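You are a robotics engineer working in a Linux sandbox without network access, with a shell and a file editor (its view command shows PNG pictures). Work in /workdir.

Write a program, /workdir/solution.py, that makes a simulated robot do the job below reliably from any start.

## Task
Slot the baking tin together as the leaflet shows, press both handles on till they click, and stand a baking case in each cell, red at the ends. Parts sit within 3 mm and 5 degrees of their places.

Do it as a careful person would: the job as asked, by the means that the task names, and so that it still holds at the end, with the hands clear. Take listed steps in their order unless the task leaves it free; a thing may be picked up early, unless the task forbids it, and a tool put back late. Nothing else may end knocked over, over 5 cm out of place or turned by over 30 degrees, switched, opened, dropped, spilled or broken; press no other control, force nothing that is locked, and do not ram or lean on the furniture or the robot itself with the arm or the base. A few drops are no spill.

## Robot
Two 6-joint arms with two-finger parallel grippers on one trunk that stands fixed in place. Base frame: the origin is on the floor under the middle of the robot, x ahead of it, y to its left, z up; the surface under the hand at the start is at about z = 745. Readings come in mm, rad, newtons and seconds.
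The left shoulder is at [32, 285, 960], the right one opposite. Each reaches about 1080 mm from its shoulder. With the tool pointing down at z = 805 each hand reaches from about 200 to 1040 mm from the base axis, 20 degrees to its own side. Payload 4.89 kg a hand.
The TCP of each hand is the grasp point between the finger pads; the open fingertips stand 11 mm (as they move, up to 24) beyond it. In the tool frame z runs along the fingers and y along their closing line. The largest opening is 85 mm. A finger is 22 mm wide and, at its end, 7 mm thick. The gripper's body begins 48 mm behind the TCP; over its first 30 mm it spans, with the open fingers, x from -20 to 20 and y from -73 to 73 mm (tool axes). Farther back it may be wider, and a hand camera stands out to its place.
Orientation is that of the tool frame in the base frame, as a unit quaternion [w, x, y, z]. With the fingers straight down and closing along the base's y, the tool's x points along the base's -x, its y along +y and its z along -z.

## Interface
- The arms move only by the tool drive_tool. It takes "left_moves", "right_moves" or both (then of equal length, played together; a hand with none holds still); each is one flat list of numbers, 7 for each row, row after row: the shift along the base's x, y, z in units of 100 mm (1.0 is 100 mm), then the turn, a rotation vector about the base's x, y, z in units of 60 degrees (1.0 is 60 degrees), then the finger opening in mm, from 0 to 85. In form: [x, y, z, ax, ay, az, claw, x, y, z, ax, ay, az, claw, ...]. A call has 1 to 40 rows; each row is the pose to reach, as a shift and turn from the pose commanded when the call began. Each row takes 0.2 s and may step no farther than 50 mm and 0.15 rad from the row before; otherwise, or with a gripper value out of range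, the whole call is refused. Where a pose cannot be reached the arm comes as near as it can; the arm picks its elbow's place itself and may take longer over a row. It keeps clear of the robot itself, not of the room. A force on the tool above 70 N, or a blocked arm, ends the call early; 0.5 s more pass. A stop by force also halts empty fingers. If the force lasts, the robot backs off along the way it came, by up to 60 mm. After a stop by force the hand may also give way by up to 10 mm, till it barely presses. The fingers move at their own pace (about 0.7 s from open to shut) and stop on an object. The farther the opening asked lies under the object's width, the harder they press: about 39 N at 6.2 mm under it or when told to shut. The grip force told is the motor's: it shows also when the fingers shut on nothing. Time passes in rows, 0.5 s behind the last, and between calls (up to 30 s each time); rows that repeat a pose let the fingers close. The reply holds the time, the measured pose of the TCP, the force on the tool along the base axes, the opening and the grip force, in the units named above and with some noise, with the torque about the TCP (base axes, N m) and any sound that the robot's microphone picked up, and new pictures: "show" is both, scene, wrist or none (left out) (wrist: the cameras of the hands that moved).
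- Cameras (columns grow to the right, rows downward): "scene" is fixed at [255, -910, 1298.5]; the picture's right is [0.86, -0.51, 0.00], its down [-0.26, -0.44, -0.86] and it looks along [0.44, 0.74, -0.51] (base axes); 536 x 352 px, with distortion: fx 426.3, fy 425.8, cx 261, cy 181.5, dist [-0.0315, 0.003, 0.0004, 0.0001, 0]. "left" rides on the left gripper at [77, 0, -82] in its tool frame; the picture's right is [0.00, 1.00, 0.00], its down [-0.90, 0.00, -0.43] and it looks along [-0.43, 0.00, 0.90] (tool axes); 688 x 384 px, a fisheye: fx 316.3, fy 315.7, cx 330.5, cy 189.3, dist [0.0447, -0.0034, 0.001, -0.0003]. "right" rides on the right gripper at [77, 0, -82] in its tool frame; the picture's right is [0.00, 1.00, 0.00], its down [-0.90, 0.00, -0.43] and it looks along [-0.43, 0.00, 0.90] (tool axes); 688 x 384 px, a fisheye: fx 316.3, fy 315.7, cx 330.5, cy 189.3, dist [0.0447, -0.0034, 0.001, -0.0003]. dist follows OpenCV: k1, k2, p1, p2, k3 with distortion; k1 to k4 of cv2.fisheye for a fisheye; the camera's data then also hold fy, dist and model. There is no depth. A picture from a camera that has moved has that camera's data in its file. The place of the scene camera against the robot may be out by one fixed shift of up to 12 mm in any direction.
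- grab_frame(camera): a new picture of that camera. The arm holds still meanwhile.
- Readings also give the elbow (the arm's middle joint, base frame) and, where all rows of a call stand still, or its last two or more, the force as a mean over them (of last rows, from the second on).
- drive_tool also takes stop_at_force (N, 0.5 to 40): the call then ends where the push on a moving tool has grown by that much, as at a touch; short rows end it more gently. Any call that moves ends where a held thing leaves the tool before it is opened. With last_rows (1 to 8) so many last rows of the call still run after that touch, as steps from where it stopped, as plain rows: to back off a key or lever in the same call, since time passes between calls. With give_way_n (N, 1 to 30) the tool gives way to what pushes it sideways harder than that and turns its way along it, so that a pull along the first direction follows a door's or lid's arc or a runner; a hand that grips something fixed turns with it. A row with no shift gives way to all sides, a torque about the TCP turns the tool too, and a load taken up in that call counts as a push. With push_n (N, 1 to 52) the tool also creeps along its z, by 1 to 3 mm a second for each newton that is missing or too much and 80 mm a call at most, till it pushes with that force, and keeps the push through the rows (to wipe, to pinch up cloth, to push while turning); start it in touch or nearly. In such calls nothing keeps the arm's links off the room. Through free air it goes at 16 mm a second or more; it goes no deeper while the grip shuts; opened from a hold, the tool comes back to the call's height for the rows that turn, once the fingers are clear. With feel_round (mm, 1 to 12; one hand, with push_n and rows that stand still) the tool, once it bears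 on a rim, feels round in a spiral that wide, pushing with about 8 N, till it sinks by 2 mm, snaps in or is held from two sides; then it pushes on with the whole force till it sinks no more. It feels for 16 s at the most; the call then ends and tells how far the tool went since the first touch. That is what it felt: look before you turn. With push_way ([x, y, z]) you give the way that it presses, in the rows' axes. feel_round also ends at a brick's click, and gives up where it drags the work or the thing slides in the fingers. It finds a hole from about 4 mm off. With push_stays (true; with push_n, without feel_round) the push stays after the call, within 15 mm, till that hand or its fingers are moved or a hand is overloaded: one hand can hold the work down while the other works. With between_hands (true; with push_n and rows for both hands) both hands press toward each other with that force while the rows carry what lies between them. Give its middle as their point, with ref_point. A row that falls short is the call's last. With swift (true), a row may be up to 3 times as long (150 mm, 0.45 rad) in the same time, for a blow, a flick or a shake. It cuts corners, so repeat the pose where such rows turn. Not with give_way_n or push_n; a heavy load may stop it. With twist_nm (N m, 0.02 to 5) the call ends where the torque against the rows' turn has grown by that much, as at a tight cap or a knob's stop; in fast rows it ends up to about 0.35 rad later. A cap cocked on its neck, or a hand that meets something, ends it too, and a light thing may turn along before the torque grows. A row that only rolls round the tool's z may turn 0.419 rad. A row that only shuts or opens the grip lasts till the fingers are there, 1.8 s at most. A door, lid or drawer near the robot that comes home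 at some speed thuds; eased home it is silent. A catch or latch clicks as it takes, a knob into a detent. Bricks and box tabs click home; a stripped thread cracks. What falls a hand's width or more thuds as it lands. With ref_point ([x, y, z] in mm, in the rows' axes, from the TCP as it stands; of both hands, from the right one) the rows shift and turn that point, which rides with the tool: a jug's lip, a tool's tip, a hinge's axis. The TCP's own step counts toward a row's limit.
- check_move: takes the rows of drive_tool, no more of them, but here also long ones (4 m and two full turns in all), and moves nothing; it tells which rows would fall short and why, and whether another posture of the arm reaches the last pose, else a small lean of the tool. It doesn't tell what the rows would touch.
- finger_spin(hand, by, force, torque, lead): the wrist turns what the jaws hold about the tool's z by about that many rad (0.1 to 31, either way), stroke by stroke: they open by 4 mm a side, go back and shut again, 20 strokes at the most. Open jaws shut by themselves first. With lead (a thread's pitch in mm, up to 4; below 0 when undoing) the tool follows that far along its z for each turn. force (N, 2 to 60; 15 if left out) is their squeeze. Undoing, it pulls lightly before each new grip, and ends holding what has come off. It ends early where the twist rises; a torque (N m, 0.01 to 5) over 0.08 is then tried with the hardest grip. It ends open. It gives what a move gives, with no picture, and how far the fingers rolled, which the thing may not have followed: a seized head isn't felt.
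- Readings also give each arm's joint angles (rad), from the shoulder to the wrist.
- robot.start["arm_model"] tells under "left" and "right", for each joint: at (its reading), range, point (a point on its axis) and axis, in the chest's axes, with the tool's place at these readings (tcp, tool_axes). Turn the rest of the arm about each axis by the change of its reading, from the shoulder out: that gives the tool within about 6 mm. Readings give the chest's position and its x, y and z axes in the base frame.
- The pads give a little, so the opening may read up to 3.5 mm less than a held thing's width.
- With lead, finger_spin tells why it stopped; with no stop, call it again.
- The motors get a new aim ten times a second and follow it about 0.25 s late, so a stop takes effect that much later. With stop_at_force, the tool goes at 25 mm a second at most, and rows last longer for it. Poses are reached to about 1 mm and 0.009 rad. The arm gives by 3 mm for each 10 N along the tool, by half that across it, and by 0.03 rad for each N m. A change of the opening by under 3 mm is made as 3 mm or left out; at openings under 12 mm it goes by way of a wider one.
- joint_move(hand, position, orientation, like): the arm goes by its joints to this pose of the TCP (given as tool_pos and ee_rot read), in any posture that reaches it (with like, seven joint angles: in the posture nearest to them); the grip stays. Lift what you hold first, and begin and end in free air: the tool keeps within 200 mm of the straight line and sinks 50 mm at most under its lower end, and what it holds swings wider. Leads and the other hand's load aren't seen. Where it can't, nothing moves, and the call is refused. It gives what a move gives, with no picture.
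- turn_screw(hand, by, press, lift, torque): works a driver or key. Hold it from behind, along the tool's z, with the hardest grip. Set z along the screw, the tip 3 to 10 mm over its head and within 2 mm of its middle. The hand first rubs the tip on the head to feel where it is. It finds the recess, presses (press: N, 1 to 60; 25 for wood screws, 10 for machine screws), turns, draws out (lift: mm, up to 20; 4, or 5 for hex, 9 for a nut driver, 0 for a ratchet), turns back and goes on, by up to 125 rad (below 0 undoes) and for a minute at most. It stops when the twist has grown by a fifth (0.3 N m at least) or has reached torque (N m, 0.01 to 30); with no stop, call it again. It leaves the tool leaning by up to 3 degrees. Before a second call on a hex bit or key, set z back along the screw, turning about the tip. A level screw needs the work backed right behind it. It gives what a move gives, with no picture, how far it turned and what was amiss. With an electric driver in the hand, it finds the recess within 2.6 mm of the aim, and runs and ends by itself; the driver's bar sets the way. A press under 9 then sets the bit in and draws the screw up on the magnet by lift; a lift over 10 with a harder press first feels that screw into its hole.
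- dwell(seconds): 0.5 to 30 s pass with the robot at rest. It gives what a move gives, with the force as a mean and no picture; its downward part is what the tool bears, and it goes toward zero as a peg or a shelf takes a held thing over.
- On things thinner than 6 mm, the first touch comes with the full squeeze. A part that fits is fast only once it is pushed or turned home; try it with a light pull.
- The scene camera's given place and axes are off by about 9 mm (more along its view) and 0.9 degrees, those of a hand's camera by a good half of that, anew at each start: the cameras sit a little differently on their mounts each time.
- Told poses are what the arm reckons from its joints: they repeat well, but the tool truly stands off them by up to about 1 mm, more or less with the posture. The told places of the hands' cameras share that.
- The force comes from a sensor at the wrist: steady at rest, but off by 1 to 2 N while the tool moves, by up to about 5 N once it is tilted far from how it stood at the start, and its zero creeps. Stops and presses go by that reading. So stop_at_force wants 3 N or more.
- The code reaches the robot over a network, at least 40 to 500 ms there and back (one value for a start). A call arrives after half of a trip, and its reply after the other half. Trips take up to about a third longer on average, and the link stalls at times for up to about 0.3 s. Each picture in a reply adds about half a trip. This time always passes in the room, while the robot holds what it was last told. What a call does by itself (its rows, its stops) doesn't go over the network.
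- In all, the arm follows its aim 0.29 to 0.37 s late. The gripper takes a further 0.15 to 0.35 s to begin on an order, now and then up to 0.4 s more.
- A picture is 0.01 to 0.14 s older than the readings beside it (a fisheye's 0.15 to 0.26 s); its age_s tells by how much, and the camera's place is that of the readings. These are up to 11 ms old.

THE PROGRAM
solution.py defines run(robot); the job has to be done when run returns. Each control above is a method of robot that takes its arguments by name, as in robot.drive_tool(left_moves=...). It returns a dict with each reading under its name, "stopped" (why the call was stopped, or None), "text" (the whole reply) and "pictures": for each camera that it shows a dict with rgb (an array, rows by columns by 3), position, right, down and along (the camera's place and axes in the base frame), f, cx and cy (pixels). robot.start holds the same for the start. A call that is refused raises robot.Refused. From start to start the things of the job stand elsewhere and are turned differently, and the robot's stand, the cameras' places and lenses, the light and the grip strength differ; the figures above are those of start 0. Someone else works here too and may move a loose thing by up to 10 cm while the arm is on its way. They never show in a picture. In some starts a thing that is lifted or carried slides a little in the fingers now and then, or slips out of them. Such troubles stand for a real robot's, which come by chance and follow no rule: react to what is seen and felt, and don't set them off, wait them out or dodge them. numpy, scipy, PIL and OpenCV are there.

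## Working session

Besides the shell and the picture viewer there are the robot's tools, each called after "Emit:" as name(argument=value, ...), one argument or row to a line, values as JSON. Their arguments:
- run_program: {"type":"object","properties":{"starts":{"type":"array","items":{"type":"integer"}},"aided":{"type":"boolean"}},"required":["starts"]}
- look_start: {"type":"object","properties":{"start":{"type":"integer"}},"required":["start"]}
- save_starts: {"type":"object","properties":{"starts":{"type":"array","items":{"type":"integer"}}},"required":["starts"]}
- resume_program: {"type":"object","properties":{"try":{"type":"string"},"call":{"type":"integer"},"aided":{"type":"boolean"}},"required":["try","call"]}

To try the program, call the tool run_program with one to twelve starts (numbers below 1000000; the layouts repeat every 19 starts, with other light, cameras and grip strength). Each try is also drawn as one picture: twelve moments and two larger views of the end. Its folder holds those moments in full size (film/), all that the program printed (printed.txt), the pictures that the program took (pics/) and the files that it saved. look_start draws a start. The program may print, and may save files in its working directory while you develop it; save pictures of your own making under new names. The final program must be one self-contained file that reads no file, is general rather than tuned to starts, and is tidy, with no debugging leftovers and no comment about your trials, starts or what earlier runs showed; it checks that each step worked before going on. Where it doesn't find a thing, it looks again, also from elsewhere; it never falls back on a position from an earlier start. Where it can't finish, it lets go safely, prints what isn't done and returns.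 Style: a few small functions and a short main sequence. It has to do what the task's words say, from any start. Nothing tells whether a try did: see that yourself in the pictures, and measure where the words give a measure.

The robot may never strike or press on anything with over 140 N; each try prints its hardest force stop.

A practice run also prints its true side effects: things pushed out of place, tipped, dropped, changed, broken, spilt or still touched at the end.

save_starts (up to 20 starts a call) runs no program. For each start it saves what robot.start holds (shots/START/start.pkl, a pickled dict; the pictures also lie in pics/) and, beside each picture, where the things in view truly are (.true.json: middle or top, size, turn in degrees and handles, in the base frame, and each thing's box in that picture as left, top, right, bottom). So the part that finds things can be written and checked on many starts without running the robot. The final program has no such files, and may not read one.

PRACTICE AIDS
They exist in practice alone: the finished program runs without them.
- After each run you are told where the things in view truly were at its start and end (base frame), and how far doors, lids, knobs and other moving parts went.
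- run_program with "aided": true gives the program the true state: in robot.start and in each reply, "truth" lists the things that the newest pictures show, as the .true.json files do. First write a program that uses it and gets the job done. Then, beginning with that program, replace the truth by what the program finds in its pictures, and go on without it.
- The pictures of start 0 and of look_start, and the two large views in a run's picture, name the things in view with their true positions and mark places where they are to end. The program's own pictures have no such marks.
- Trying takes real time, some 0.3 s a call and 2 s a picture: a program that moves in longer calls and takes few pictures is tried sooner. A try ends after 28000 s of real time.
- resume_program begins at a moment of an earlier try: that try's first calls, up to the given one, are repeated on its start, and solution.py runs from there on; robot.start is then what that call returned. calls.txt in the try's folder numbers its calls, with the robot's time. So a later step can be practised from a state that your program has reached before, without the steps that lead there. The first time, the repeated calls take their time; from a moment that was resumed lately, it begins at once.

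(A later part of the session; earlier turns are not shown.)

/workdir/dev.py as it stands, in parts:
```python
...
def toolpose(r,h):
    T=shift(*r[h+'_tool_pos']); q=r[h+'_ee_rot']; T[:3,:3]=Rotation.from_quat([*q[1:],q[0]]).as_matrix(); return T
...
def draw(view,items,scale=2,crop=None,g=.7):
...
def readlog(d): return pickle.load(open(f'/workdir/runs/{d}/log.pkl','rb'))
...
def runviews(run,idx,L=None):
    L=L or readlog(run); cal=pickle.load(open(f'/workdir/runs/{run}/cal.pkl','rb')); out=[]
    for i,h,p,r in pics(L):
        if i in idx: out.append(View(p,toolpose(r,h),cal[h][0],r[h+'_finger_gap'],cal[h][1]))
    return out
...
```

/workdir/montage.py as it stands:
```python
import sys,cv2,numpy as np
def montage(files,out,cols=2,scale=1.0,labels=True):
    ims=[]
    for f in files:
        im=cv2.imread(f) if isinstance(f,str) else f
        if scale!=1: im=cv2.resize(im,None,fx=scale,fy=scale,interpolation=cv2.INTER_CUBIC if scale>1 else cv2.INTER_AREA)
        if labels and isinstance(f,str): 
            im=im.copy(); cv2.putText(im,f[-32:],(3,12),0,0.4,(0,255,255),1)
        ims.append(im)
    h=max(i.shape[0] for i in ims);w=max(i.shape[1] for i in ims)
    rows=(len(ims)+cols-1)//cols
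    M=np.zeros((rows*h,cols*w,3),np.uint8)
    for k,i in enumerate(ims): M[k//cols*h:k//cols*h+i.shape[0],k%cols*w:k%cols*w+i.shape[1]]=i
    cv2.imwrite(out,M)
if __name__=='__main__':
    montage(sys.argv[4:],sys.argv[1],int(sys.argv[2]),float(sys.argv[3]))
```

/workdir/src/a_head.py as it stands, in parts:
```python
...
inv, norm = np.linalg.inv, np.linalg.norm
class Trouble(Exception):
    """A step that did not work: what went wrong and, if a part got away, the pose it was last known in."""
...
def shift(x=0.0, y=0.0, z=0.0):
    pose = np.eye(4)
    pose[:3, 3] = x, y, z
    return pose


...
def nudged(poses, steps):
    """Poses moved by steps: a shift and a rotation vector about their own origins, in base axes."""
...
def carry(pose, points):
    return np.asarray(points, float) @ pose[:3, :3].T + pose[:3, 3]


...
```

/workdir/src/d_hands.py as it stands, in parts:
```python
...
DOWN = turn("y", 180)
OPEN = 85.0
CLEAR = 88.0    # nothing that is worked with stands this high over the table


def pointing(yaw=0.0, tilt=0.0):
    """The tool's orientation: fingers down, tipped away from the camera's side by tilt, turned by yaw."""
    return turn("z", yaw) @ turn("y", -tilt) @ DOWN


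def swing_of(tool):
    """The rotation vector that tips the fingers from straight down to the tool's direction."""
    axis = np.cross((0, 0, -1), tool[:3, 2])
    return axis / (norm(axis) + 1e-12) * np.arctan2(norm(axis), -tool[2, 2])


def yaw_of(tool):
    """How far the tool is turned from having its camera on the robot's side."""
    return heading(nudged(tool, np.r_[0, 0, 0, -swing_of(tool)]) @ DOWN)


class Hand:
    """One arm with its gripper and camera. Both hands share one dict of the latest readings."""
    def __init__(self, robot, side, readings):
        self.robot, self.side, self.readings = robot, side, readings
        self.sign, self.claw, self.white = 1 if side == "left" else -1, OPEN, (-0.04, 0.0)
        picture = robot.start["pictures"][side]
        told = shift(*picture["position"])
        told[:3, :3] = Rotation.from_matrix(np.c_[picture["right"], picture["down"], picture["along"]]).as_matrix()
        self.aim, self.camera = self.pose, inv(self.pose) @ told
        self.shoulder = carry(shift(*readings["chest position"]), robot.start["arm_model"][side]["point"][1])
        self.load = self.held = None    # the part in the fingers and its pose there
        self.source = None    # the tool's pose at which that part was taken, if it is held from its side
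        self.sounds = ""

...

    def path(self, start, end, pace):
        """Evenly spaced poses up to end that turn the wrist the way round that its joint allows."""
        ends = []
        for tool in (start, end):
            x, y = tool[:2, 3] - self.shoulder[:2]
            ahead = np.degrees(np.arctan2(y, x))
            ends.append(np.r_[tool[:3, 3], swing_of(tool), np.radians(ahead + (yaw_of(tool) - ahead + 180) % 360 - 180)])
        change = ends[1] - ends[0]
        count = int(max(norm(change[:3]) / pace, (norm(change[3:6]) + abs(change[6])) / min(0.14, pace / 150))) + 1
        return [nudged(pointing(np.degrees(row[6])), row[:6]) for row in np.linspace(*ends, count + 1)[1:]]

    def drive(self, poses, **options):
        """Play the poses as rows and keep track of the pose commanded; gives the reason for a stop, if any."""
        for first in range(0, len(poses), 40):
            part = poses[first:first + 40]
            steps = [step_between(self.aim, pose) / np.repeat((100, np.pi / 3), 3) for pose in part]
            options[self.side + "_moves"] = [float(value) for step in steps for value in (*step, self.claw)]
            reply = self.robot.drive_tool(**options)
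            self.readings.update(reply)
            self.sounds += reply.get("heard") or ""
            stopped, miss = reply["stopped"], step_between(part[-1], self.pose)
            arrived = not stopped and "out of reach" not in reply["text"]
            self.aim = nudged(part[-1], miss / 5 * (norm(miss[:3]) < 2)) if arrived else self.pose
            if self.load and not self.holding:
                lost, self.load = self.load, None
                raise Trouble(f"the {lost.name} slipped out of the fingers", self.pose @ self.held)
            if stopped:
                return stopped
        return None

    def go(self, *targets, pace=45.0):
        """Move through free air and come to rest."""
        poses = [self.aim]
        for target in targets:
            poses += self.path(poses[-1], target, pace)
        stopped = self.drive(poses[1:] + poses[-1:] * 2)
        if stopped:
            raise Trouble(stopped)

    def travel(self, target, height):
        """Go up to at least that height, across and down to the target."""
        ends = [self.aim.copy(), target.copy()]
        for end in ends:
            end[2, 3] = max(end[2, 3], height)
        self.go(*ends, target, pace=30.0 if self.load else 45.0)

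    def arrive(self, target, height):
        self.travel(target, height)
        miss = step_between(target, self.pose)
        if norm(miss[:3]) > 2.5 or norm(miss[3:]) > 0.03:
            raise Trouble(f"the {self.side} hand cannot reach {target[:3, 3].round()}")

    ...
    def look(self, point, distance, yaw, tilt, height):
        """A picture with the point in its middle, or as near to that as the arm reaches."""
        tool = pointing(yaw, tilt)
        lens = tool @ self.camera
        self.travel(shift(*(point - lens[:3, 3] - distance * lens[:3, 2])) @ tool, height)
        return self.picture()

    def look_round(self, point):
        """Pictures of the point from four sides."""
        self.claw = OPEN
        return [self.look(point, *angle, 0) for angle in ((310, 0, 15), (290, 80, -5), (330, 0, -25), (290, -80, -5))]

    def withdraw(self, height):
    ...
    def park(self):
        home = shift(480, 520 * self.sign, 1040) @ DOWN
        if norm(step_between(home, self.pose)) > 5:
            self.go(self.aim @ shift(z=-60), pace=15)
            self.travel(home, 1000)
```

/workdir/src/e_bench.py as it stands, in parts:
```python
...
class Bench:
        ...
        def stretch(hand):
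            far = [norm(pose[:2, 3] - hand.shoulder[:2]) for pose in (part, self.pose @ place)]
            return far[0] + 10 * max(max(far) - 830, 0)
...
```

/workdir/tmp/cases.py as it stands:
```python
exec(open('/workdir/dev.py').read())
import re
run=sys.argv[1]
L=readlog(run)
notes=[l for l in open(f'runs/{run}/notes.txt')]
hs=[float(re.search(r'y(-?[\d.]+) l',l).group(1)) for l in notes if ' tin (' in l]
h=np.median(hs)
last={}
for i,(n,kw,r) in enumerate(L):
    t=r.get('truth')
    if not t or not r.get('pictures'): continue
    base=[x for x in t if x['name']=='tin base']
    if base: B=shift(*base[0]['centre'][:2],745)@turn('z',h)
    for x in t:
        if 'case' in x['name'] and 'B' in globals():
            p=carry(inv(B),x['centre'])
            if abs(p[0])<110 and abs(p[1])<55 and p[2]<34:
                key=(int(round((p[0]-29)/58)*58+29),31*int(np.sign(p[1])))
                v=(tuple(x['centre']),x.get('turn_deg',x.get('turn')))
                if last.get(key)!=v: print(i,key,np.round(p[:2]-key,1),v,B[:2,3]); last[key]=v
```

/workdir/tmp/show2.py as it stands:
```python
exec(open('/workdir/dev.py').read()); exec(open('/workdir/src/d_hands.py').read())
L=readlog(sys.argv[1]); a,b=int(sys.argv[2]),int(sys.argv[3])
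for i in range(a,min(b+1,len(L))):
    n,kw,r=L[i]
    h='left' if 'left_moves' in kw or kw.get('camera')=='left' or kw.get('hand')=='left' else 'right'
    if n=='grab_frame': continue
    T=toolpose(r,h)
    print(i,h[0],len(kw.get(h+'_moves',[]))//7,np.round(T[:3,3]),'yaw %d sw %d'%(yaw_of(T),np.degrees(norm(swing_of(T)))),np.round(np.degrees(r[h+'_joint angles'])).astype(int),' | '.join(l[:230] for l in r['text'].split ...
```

View /workdir/tmp/o.png

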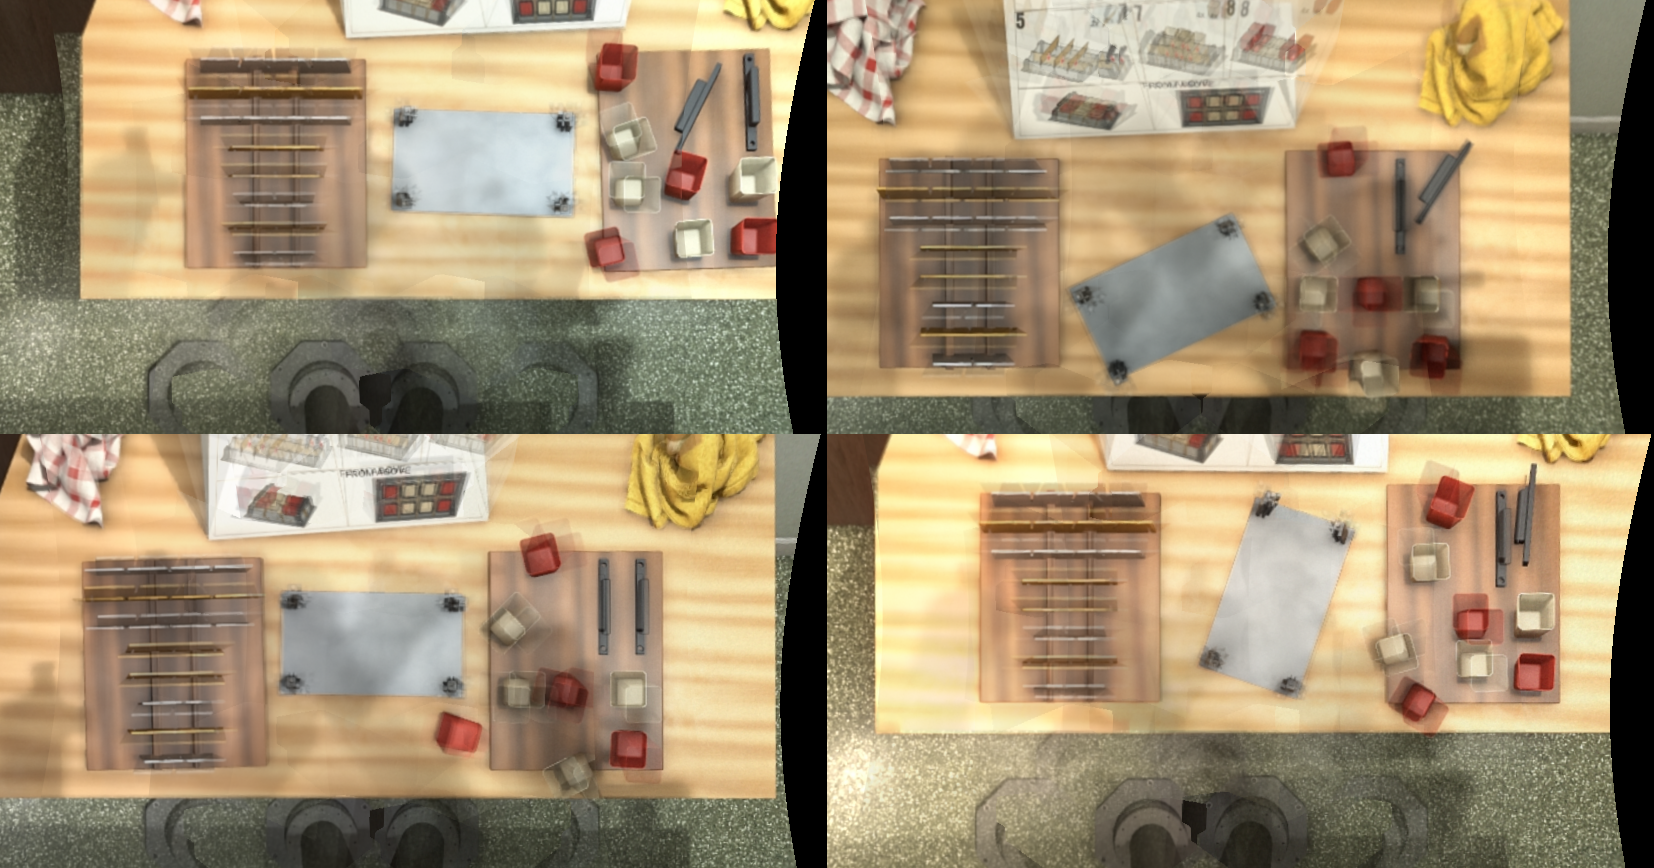

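```bash
cd /workdir
awk '$1>=205 && $1<=330' runs/010_start7/notes.txt | grep -v -E 'seen|cost|  tin ' | cut -c1-150 | head -48; python3 tmp/show2.py 010_start7 0 2000 | grep -E 'other arm' | cut -c1-250 | head -5
```

```text
209   trail (548.1 317.8 755.5 y86.1 l9.2) 0.57
211   pick (548.1 317.8 755.5 y86.1 l9.2) again (548.2 310.8 755.5 y86.2 l9.2) 0.41 top [-31.     0.    47.95] 86
215   grip 0.35 3.2 37.6 [1.0, -1.2, -1.4]
220   lowered 50.48 [ 0.02  0.68 50.48] [-0.8, 0.6, 0.1]
220 TROUBLE the short divider does not go into its place [576.9 -30.6 847.6]
220 short divider [-58.   0.   4.] 555.8
235   trail (517.2 307.6 769.3 y85.2 l0.2) 0.87
237   pick (517.2 307.6 769.3 y85.2 l0.2) again (517.2 308.2 769.3 y85.2 l0.2) 0.82 top [-31.     0.    47.95] 85
241   grip 0.59 2.7 37.8 [0.1, 0.7, -0.1]
246   lowered 46.78 [ 0.47  0.3  46.77] [-0.1, 0.8, 1.1]
246 TROUBLE the short divider does not go into its place [577.8 -31.8 843.9]
246 short divider [-58.   0.   4.] 630.2
259   trail (514.9 320.2 755.5 y85.2 l0.1) 0.91
261   pick (514.9 320.2 755.2 y85.2 l0.0) again (515.1 320.8 755.2 y85.2 l0.0) 0.89 top [31.    0.   47.95] 85
265   grip 0.27 2.7 37.4 [-0.1, 0.7, 0.2]
270   lowered 46.84 [ 0.24  0.42 46.84] [0.3, 0.8, 0.7]
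270 TROUBLE the short divider does not go into its place [588.   29.6 843.8]
270 short divider [-58.   0.   4.] 698.3
283   trail (516.3 310.0 769.2 y85.6 l0.4) 0.81
285   pick (516.3 310.0 769.2 y85.6 l0.4) again (515.5 300.7 769.2 y85.6 l0.4) 0.82 top [31.   -0.   47.95] 86
289   grip 0.61 2.7 37.6 [0.3, 1.2, 0.8]
294   lowered 46.72 [ 0.54  0.1  46.72] [0.2, 0.8, 0.9]
294 TROUBLE the short divider does not go into its place [588.   28.7 843.9]
294 short divider [-58.   0.   4.] 766.4
307   trail (516.6 297.5 727.8 y83.2 l0.3) 0.22
307   fallen (517.5 319.1 770.9 y-96.7 l91.3) [495.66 321.67 770.38] 0.92 0.98 22.93
307   fallen (435.8 314.3 754.8 y-95.1 l0.5) [435.94 314.22 776.81] 0.81 0.99 79.99
307   fallen (339.6 294.1 763.3 y86.5 l30.7) [350.49 291.38 782.27] 0.56 0.04 166.52
307   fallen (433.0 317.5 756.1 y-95.5 l12.4) [437.56 316.21 777.6 ] 0.22 0.95 78.49
309   pick (517.5 319.1 770.9 y-96.7 l91.3) again (517.4 319.4 770.9 y-96.7 l91.3) 0.91 side [-22.86  20.    21.54] 83
313   grip -0.67 44.0 42.4 [-1.7, 0.1, 6.5]
315   in hand [ 0.06  0.09 -0.33  0.02  1.37 -0.11] 0.87
321   handover -154.66 25.37 [31.    0.   47.95] 7.62 [-4.55 -5.53 -3.74 -6.31 -3.14 -0.18] 0.61
324   grip 0.62 4.1 38.5 [0.7, 1.1, -1.1]
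339 l 10 [453. 425. 997.] yaw 1 sw 8 [-23 -18   0 129 119  87 -21] stopped in row 6 (right hand): the force on the tool passed its limit at 91 N (the readings are from after the stop) (hand on the other arm); the commanded pose is now the measured on
344 l 8 [435. 361. 969.] yaw 3 sw 11 [-16 -21   0 136 126  85 -12] stopped in row 6 (right hand): the force on the tool passed its limit at 89 N (the readings are from after the stop) (hand on the other arm); the commanded pose is now the measured on
```

```bash
cd /workdir; python3 tmp/show2.py 010_start7 322 345 | cut -c1-200; python3 - <<'E'
exec(open('/workdir/dev.py').read())
L=readlog('010_start7'); print(L[337][2]['text'][:1500]); print(L[0][2]['arm_model']['right']['point'], L[0][2].keys())
E
```

```text
322 r 6 [553.  65. 949.] yaw 25 sw 38 [ 20  28   0  91 116  52  -6] 
323 r 16 [541.  91. 914.] yaw 25 sw 38 [ 23  31   0  92 122  52  -3] 
324 r 3 [541.  91. 914.] yaw 24 sw 39 [ 23  32   0  92 122  50  -3] 
325 l 3 [485. 100. 910.] yaw -154 sw 44 [   5   11    0  139  176   53 -141] 
326 l 7 [467. 138. 952.] yaw -154 sw 44 [  -1   -2    0  141  161   50 -148] 
327 l 30 [ 480.  520. 1040.] yaw 0 sw 0 [-32  -9   0 114 104  90 -32] 
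328 r 16 [581. -10. 882.] yaw 80 sw 0 [ 27  30   0  91 121  90 -54] 
330 r 6 [588.  30. 859.] yaw 80 sw 0 [ 29  36   0  86 122  90 -51] 
331 r 33 [588.  30. 843.] yaw 80 sw 0 [ 29  37   0  87 124  90 -52] stopped in row 11 (right hand): the force on the tool changed by as much as was asked; the commanded pose now lies on the row's line
332 r 6 [588.  30. 882.] yaw 80 sw 0 [ 29  34   0  85 119  90 -52] 
333 r 15 [518. 342. 863.] yaw 85 sw 0 [ 50  66   0  28  94  90 -35] 
334 r 37 [518. 342. 816.] yaw 85 sw 0 [ 50  68   0  32  99  90 -35] stopped in row 26 (right hand): the force on the tool changed by as much as was asked; the commanded pose now lies on the row's line
335 r 4 [518. 342. 816.] yaw 85 sw 0 [ 50  68   0  32  99  90 -35] 
336 r 8 [518. 342. 857.] yaw 85 sw 0 [ 50  66   0  28  94  90 -35] 
337 r 7 [518. 343. 917.] yaw 85 sw 0 [ 50  67   0  19  85  90 -35] 
338 r 25 [518. 342. 969.] yaw 85 sw 0 [ 50  71   0   2  74  90 -35] right hand out of reach, approached as far as the arm can: row 2 (row 2: joint 3 at its end (1 is at the shoulder); short by 31.0 mm
339 l 10 [453. 425. 997.] yaw 1 sw 8 [-23 -18   0 129 119  87 -21] stopped in row 6 (right hand): the force on the tool passed its limit at 91 N (the readings are from after the stop) (hand on the oth
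340 r 6 [522. 342. 968.] yaw 87 sw 1 [ 50  71   0   2  74  91 -37] right hand out of reach, approached as far as the arm can: row 1 (row 1: joint 3 at its end (1 is at the shoulder); short by 7.0 mm a
341 r 24 [523. 341. 973.] yaw 87 sw 2 [ 50  71   0   1  74  92 -37] right hand out of reach, approached as far as the arm can: row 1 (row 1: joint 3 at its end (1 is at the shoulder); short by 22.0 mm
342 r 7 [522. 338. 980.] yaw 87 sw 2 [ 51  70   0   2  74  92 -37] right hand out of reach, approached as far as the arm can: row 2 (row 2: joint 3 at its end (1 is at the shoulder); short by 13.0 mm 
343 r 24 [ 518.  338. 1002.] yaw 87 sw 2 [ 50  69   0   1  73  91 -37] right hand out of reach, approached as far as the arm can: row 1 (row 1: joint 3 at its end (1 is at the shoulder); short by 11.0
344 l 8 [435. 361. 969.] yaw 3 sw 11 [-16 -21   0 136 126  85 -12] stopped in row 6 (right hand): the force on the tool passed its limit at 89 N (the readings are from after the stop) (hand on the oth
345 r 6 [ 520.  340. 1008.] yaw 90 sw 2 [ 50  69   0   1  73  91 -40] right hand out of reach, approached as far as the arm can: row 1 (row 1: joint 3 at its end (1 is at the shoulder); short by 8.0 m
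time: 924.4
left_tool_pos: [479.9, 519.9, 1039.8]
left_ee_rot: [0.001, -0.001, 1.0, -0.001]
left_contact_force: [0.1, 0.6, 0.2]
left_mean force: [0.18, 0.62, 0.03]
left_wrist_torque: [-0.1, 0.02, -0.02]
left_finger_gap: 58.0
left_gripper_force: 0.1
left_joint angles: [-0.55, -0.164, 0.0, 1.986, 1.822, 1.569, -0.55]
left_elbow: [4.1, 378.0, 1379.1]
right_tool_pos: [518.5, 342.6, 917.1]
right_ee_rot: [-0.002, -0.677, 0.736, -0.004]
right_contact_force: [-0.1, 0.0, 0.0]
right_mean force: [-0.23, 0.18, 0.08]
right_wrist_torque: [-0.03, -0.02, -0.01]
right_finger_gap: 16.8
right_gripper_force: 0.1
right_joint angles: [0.88, 1.162, 0.0, 0.332, 1.489, 1.578, -0.607]
right_elbow: [303.1, -114.9, 1129.0]
right joints allow a turn about the tool's z of: [3.665, -2.443]
chest position: [-0.1, -0.1, 960.1]
chest axes: [[1.0, 0.0, 0.0], [0.0, 1.0, 0.0], [0.0, 0.0, 1.0]]
[[60.0, -420.0, 0.0], [53.7, -282.1, 0.0], [53.7, -282.1, 0.0], [130.7, -409.8, 419.0], [515.4, -392.3, 345.9], [509.6, -265.4, 345.9], [609.6, -260.9, 246.0]] dict_keys(['stopped', 'text', 'time', 'left_tool_pos', 'left_ee_rot', 'left_contact_force', 'left_wrist_torque', 'left_finger_gap', 'left_gripper_force', 'left_joint angles', 'left_elbow', 'right_tool_pos', 'right_ee_rot', 'right_contact_force', 'right_wrist_torque', 'right_finger_gap', 'right_gripper_force', 'right_joint angles', 'right_elbow', 'chest position', 'chest axes', 'truth', 'pictures', 'arm_model'])
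```

```bash
cd /workdir; cat > tmp/a4.py <<'E'
exec(open('/workdir/dev.py').read())
ims=[]
for run,c in (('010_start5',172),('010_start7',321),('010_start1',345)):
    L=readlog(run)
    vs=runviews(run,range(c-6,c+1),L)
    ims.append(np.hstack([cv2.resize(draw(v,[],1),None,fx=.75,fy=.75,interpolation=cv2.INTER_AREA) for v in vs[-3:]]))
    print([t for t in L[c][2]['truth'] if t['centre'][2]>850])
cv2.imwrite('tmp/o.png',np.vstack(ims))
for run in ('010_start1','010_start5','010_start10','008_start8'):
    L=readlog(run); print(run,sorted({(t['name'],tuple(t['centre'])) for n,k,r in L[300:] for t in r.get('truth') or [] if 'handle' in t['name'] and t['centre'][2]>790})[:8])
E
python3 tmp/a4.py; python3 tmp/cases.py 010_start1 | head -14
```

```text
[{'name': 'short tin wall', 'centre': [448.0, -77.0, 895.0], 'size': [110.0, 3.0, 44.0], 'yaw': 155.0, 'tilt': 45, 'foot_top_z': [878.0, 912.0]}]
[{'name': 'short divider', 'centre': [512.0, 97.0, 895.0], 'size': [144.0, 3.0, 44.0], 'yaw': 25.0, 'tilt': 46, 'foot_top_z': [879.0, 912.0]}]
[{'name': 'short divider', 'centre': [565.0, 103.0, 895.0], 'size': [144.0, 3.0, 44.0], 'yaw': -156.0, 'tilt': 45, 'foot_top_z': [877.0, 912.0]}]
010_start1 []
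010_start5 []
010_start10 []
008_start8 []
462 (-29, -31) [-2.3  0.3] ((594.0, 26.0, 777.0), None) [563.  -5.]
556 (-29, 31) [-0.7  0.3] ((593.0, -36.0, 777.0), None) [563.  -5.]
582 (29, -31) [-2.3 -0.3] ((536.0, 26.0, 777.0), None) [563.  -5.]
603 (29, 31) [-0.7 -1.3] ((535.0, -35.0, 777.0), None) [563.  -5.]
624 (-87, -31) [-2.3  0.9] ((652.0, 26.0, 777.0), None) [563.  -5.]
645 (-87, -31) [-2.3 -1.1] ((652.0, 28.0, 777.0), None) [563.  -5.]
682 (87, -31) [-1.3 -1.9] ((477.0, 27.0, 777.0), None) [563.  -5.]
703 (87, 31) [ 0.3 -1.9] ((476.0, -35.0, 777.0), None) [563.  -5.]
727 (-29, 31) [-1.7  0.3] ((594.0, -36.0, 777.0), None) [563.  -5.]
797 (-29, -31) [-1.3  0.3] ((593.0, 26.0, 777.0), None) [563.  -5.]
855 (29, -31) [-1.3 -0.3] ((536.0, 27.0, 777.0), None) [564.  -4.]
861 (-87, -31) [-0.3  1.9] ((651.0, 26.0, 777.0), None) [564.  -4.]
886 (-87, -31) [-0.3  0.9] ((651.0, 27.0, 777.0), None) [564.  -4.]
```

View /workdir/tmp/o.png

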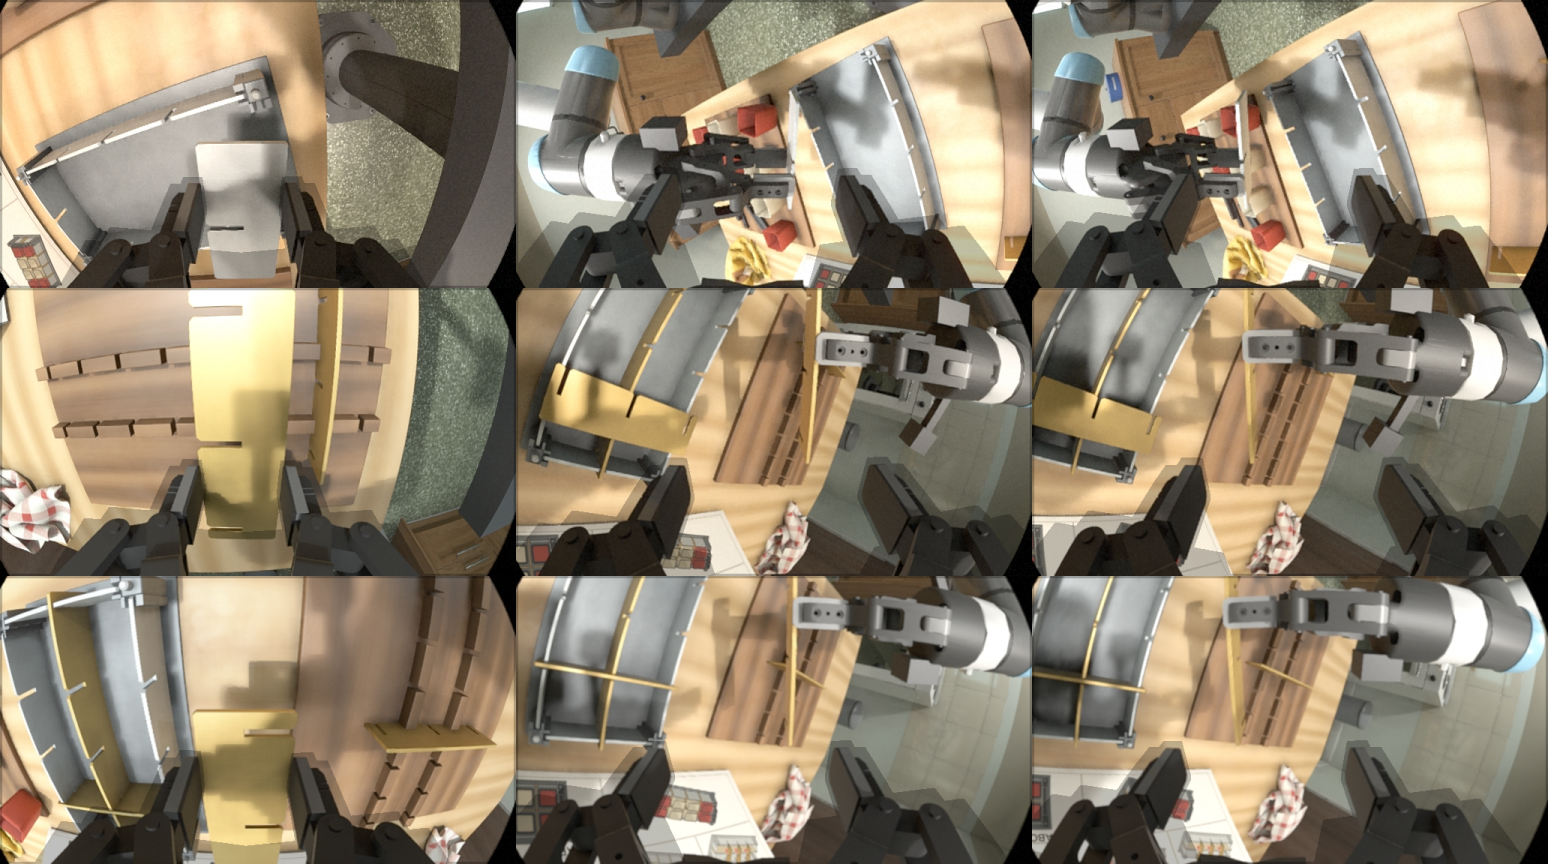

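```bash
cd /workdir; cp -r src tmp/src_010
python3 - <<'E'
import re
p='/workdir/src/d_hands.py'; s=open(p).read()
def rep(a,b,cnt=1):
    global s
    assert s.count(a)==cnt,(a,s.count(a)); s=s.replace(a,b)
rep('''CLEAR = 88.0    # nothing that is worked with stands this high over the table
''','''CLEAR = 88.0    # nothing that is worked with stands this high over the table
ARM, WRIST = 810.0, (100.0, 133.0, 245.0)    # the arm's usable length; the wrist's offsets ahead, aside and to the TCP
''')
rep('''["point"][1])''','''["point"][0])''')
rep('''    def path(self, start, end, pace):
        """Evenly spaced poses up to end that turn the wrist the way round that its joint allows."""
        ends = []
        for tool in (start, end):
            x, y = tool[:2, 3] - self.shoulder[:2]
            ahead = np.degrees(np.arctan2(y, x))
            ends.append(np.r_[tool[:3, 3], swing_of(tool), np.radians(ahead + (yaw_of(tool) - ahead + 180) % 360 - 180)])
        change = ends[1] - ends[0]
        count = int(max(norm(change[:3]) / pace, (norm(change[3:6]) + abs(change[6])) / min(0.14, pace / 150))) + 1
        return [nudged(pointing(np.degrees(row[6])), row[:6]) for row in np.linspace(*ends, count + 1)[1:]]
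''','''    def stretch(self, tool):
        """The arm's heading for that pose of the tool, and how far the pose lies beyond its reach (below 0: within)."""
        x, y, z = carry(tool, (0, 0, -WRIST[2])) - self.shoulder
        out = np.sqrt(max(x * x + y * y - WRIST[1] ** 2, 1))
        ahead = np.arctan2(y, x) + self.sign * np.arctan2(WRIST[1], out)
        pitch = np.arctan2(tool[:2, 2] @ (np.cos(ahead), np.sin(ahead)), -tool[2, 2])
        return ahead, out - WRIST[0] * np.cos(pitch) - np.sqrt(ARM ** 2 - (z - WRIST[0] * np.sin(pitch)) ** 2)

    def within_reach(self, tool):
        ahead, excess = self.stretch(tool)
        return shift(*-max(excess, 0) * np.array([np.cos(ahead), np.sin(ahead)])) @ tool

    def strain(self, point):
        """How unfit the arm is for work at that point; 0 if it reaches there with ease."""
        return max(self.stretch(shift(*point[:2], point[2] + 90) @ DOWN)[1] + 35, 0)

    def path(self, start, end, pace):
        """Evenly spaced poses up to end, kept within reach, that turn the wrist the way round that its joint allows."""
        ends = []
        for tool in (start, end):
            ahead = self.stretch(tool)[0]
            yaw = ahead + (np.radians(yaw_of(tool)) - ahead + np.pi) % (2 * np.pi) - np.pi
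            ends.append(np.r_[tool[:3, 3], swing_of(tool), yaw])
        change = ends[1] - ends[0]
        count = int(max(norm(change[:3]) / pace, (norm(change[3:6]) + abs(change[6])) / min(0.14, pace / 150))) + 1
        rows = np.linspace(*ends, count + 1)[1:]
        return [self.within_reach(nudged(pointing(np.degrees(row[6])), row[:6])) for row in rows]
''')
rep('''            reply = self.robot.drive_tool(**options)
''','''            try:
                reply = self.robot.drive_tool(**options)
            except self.robot.Refused as refusal:
                raise Trouble(str(refusal)) from None
''')
rep('''            if self.load and not self.holding:''','''            if self.load and (not self.holding or "left the tool" in (stopped or "")):''')
rep('''            if stopped:
                return stopped
        return None
''','''            if not arrived:
                return stopped
        return None
''')
rep('''def go(self, *targets, pace=45.0):''','''def go(self, *targets, pace=40.0):''')
rep('''pace=30.0 if self.load else 45.0)''','''pace=30.0 if self.load else 40.0)''')
rep('''    def look_round(self, point):
        """Pictures of the point from four sides."""
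        self.claw = OPEN
        return [self.look(point, *angle, 0) for angle in ((310, 0, 15), (290, 80, -5), (330, 0, -25), (290, -80, -5))]
''','''    def look_round(self, point, twist=0):
        """Pictures of the point from four sides."""
        self.claw = OPEN
        return [self.look(point, distance, yaw + twist, tilt, 0)
                for distance, yaw, tilt in ((310, 0, 15), (290, 80, -5), (330, 0, -25), (290, -80, -5))]
''')
rep('''        home = shift(480, 520 * self.sign, 1040) @ DOWN''','''        home = shift(430, 560 * self.sign, 1040) @ DOWN''')
rep('''            self.travel(home, 1000)''','''            self.arrive(home, 1000)''')
open(p,'w').write(s)
E
cat > tmp/a5.py <<'E'
exec(open('/workdir/dev.py').read()); exec(open('/workdir/src/d_hands.py').read())
class R: pass
err=[]
for run in ('010_start4','010_start7','010_start1','010_start14','010_start0'):
    L=readlog(run); r=R(); r.start=L[0][2]
    H={h:Hand(r,h,dict(r.start)) for h in ('left','right')}
    for n,kw,q in L:
        if 'left_joint angles' not in q: continue
        for h in H:
            T=toolpose(q,h); a,e=H[h].stretch(T); j=q[h+'_joint angles']
            true=np.sqrt(425**2+392**2+2*425*392*np.cos(j[3]))-810
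            if true>-25: err.append((e-true,true,np.degrees(a+H[h].sign*j[0]),np.degrees(norm(swing_of(T)))))
err=np.array(err); print(len(err),err.min(0),err.max(0),np.median(err,0))
E
python3 tmp/a5.py
```

```text
203 [ -0.36 -24.99  -0.18   0.11] [ 3.87  6.96  0.21 25.18] [ 1.18  6.79 -0.02 12.8 ]
```

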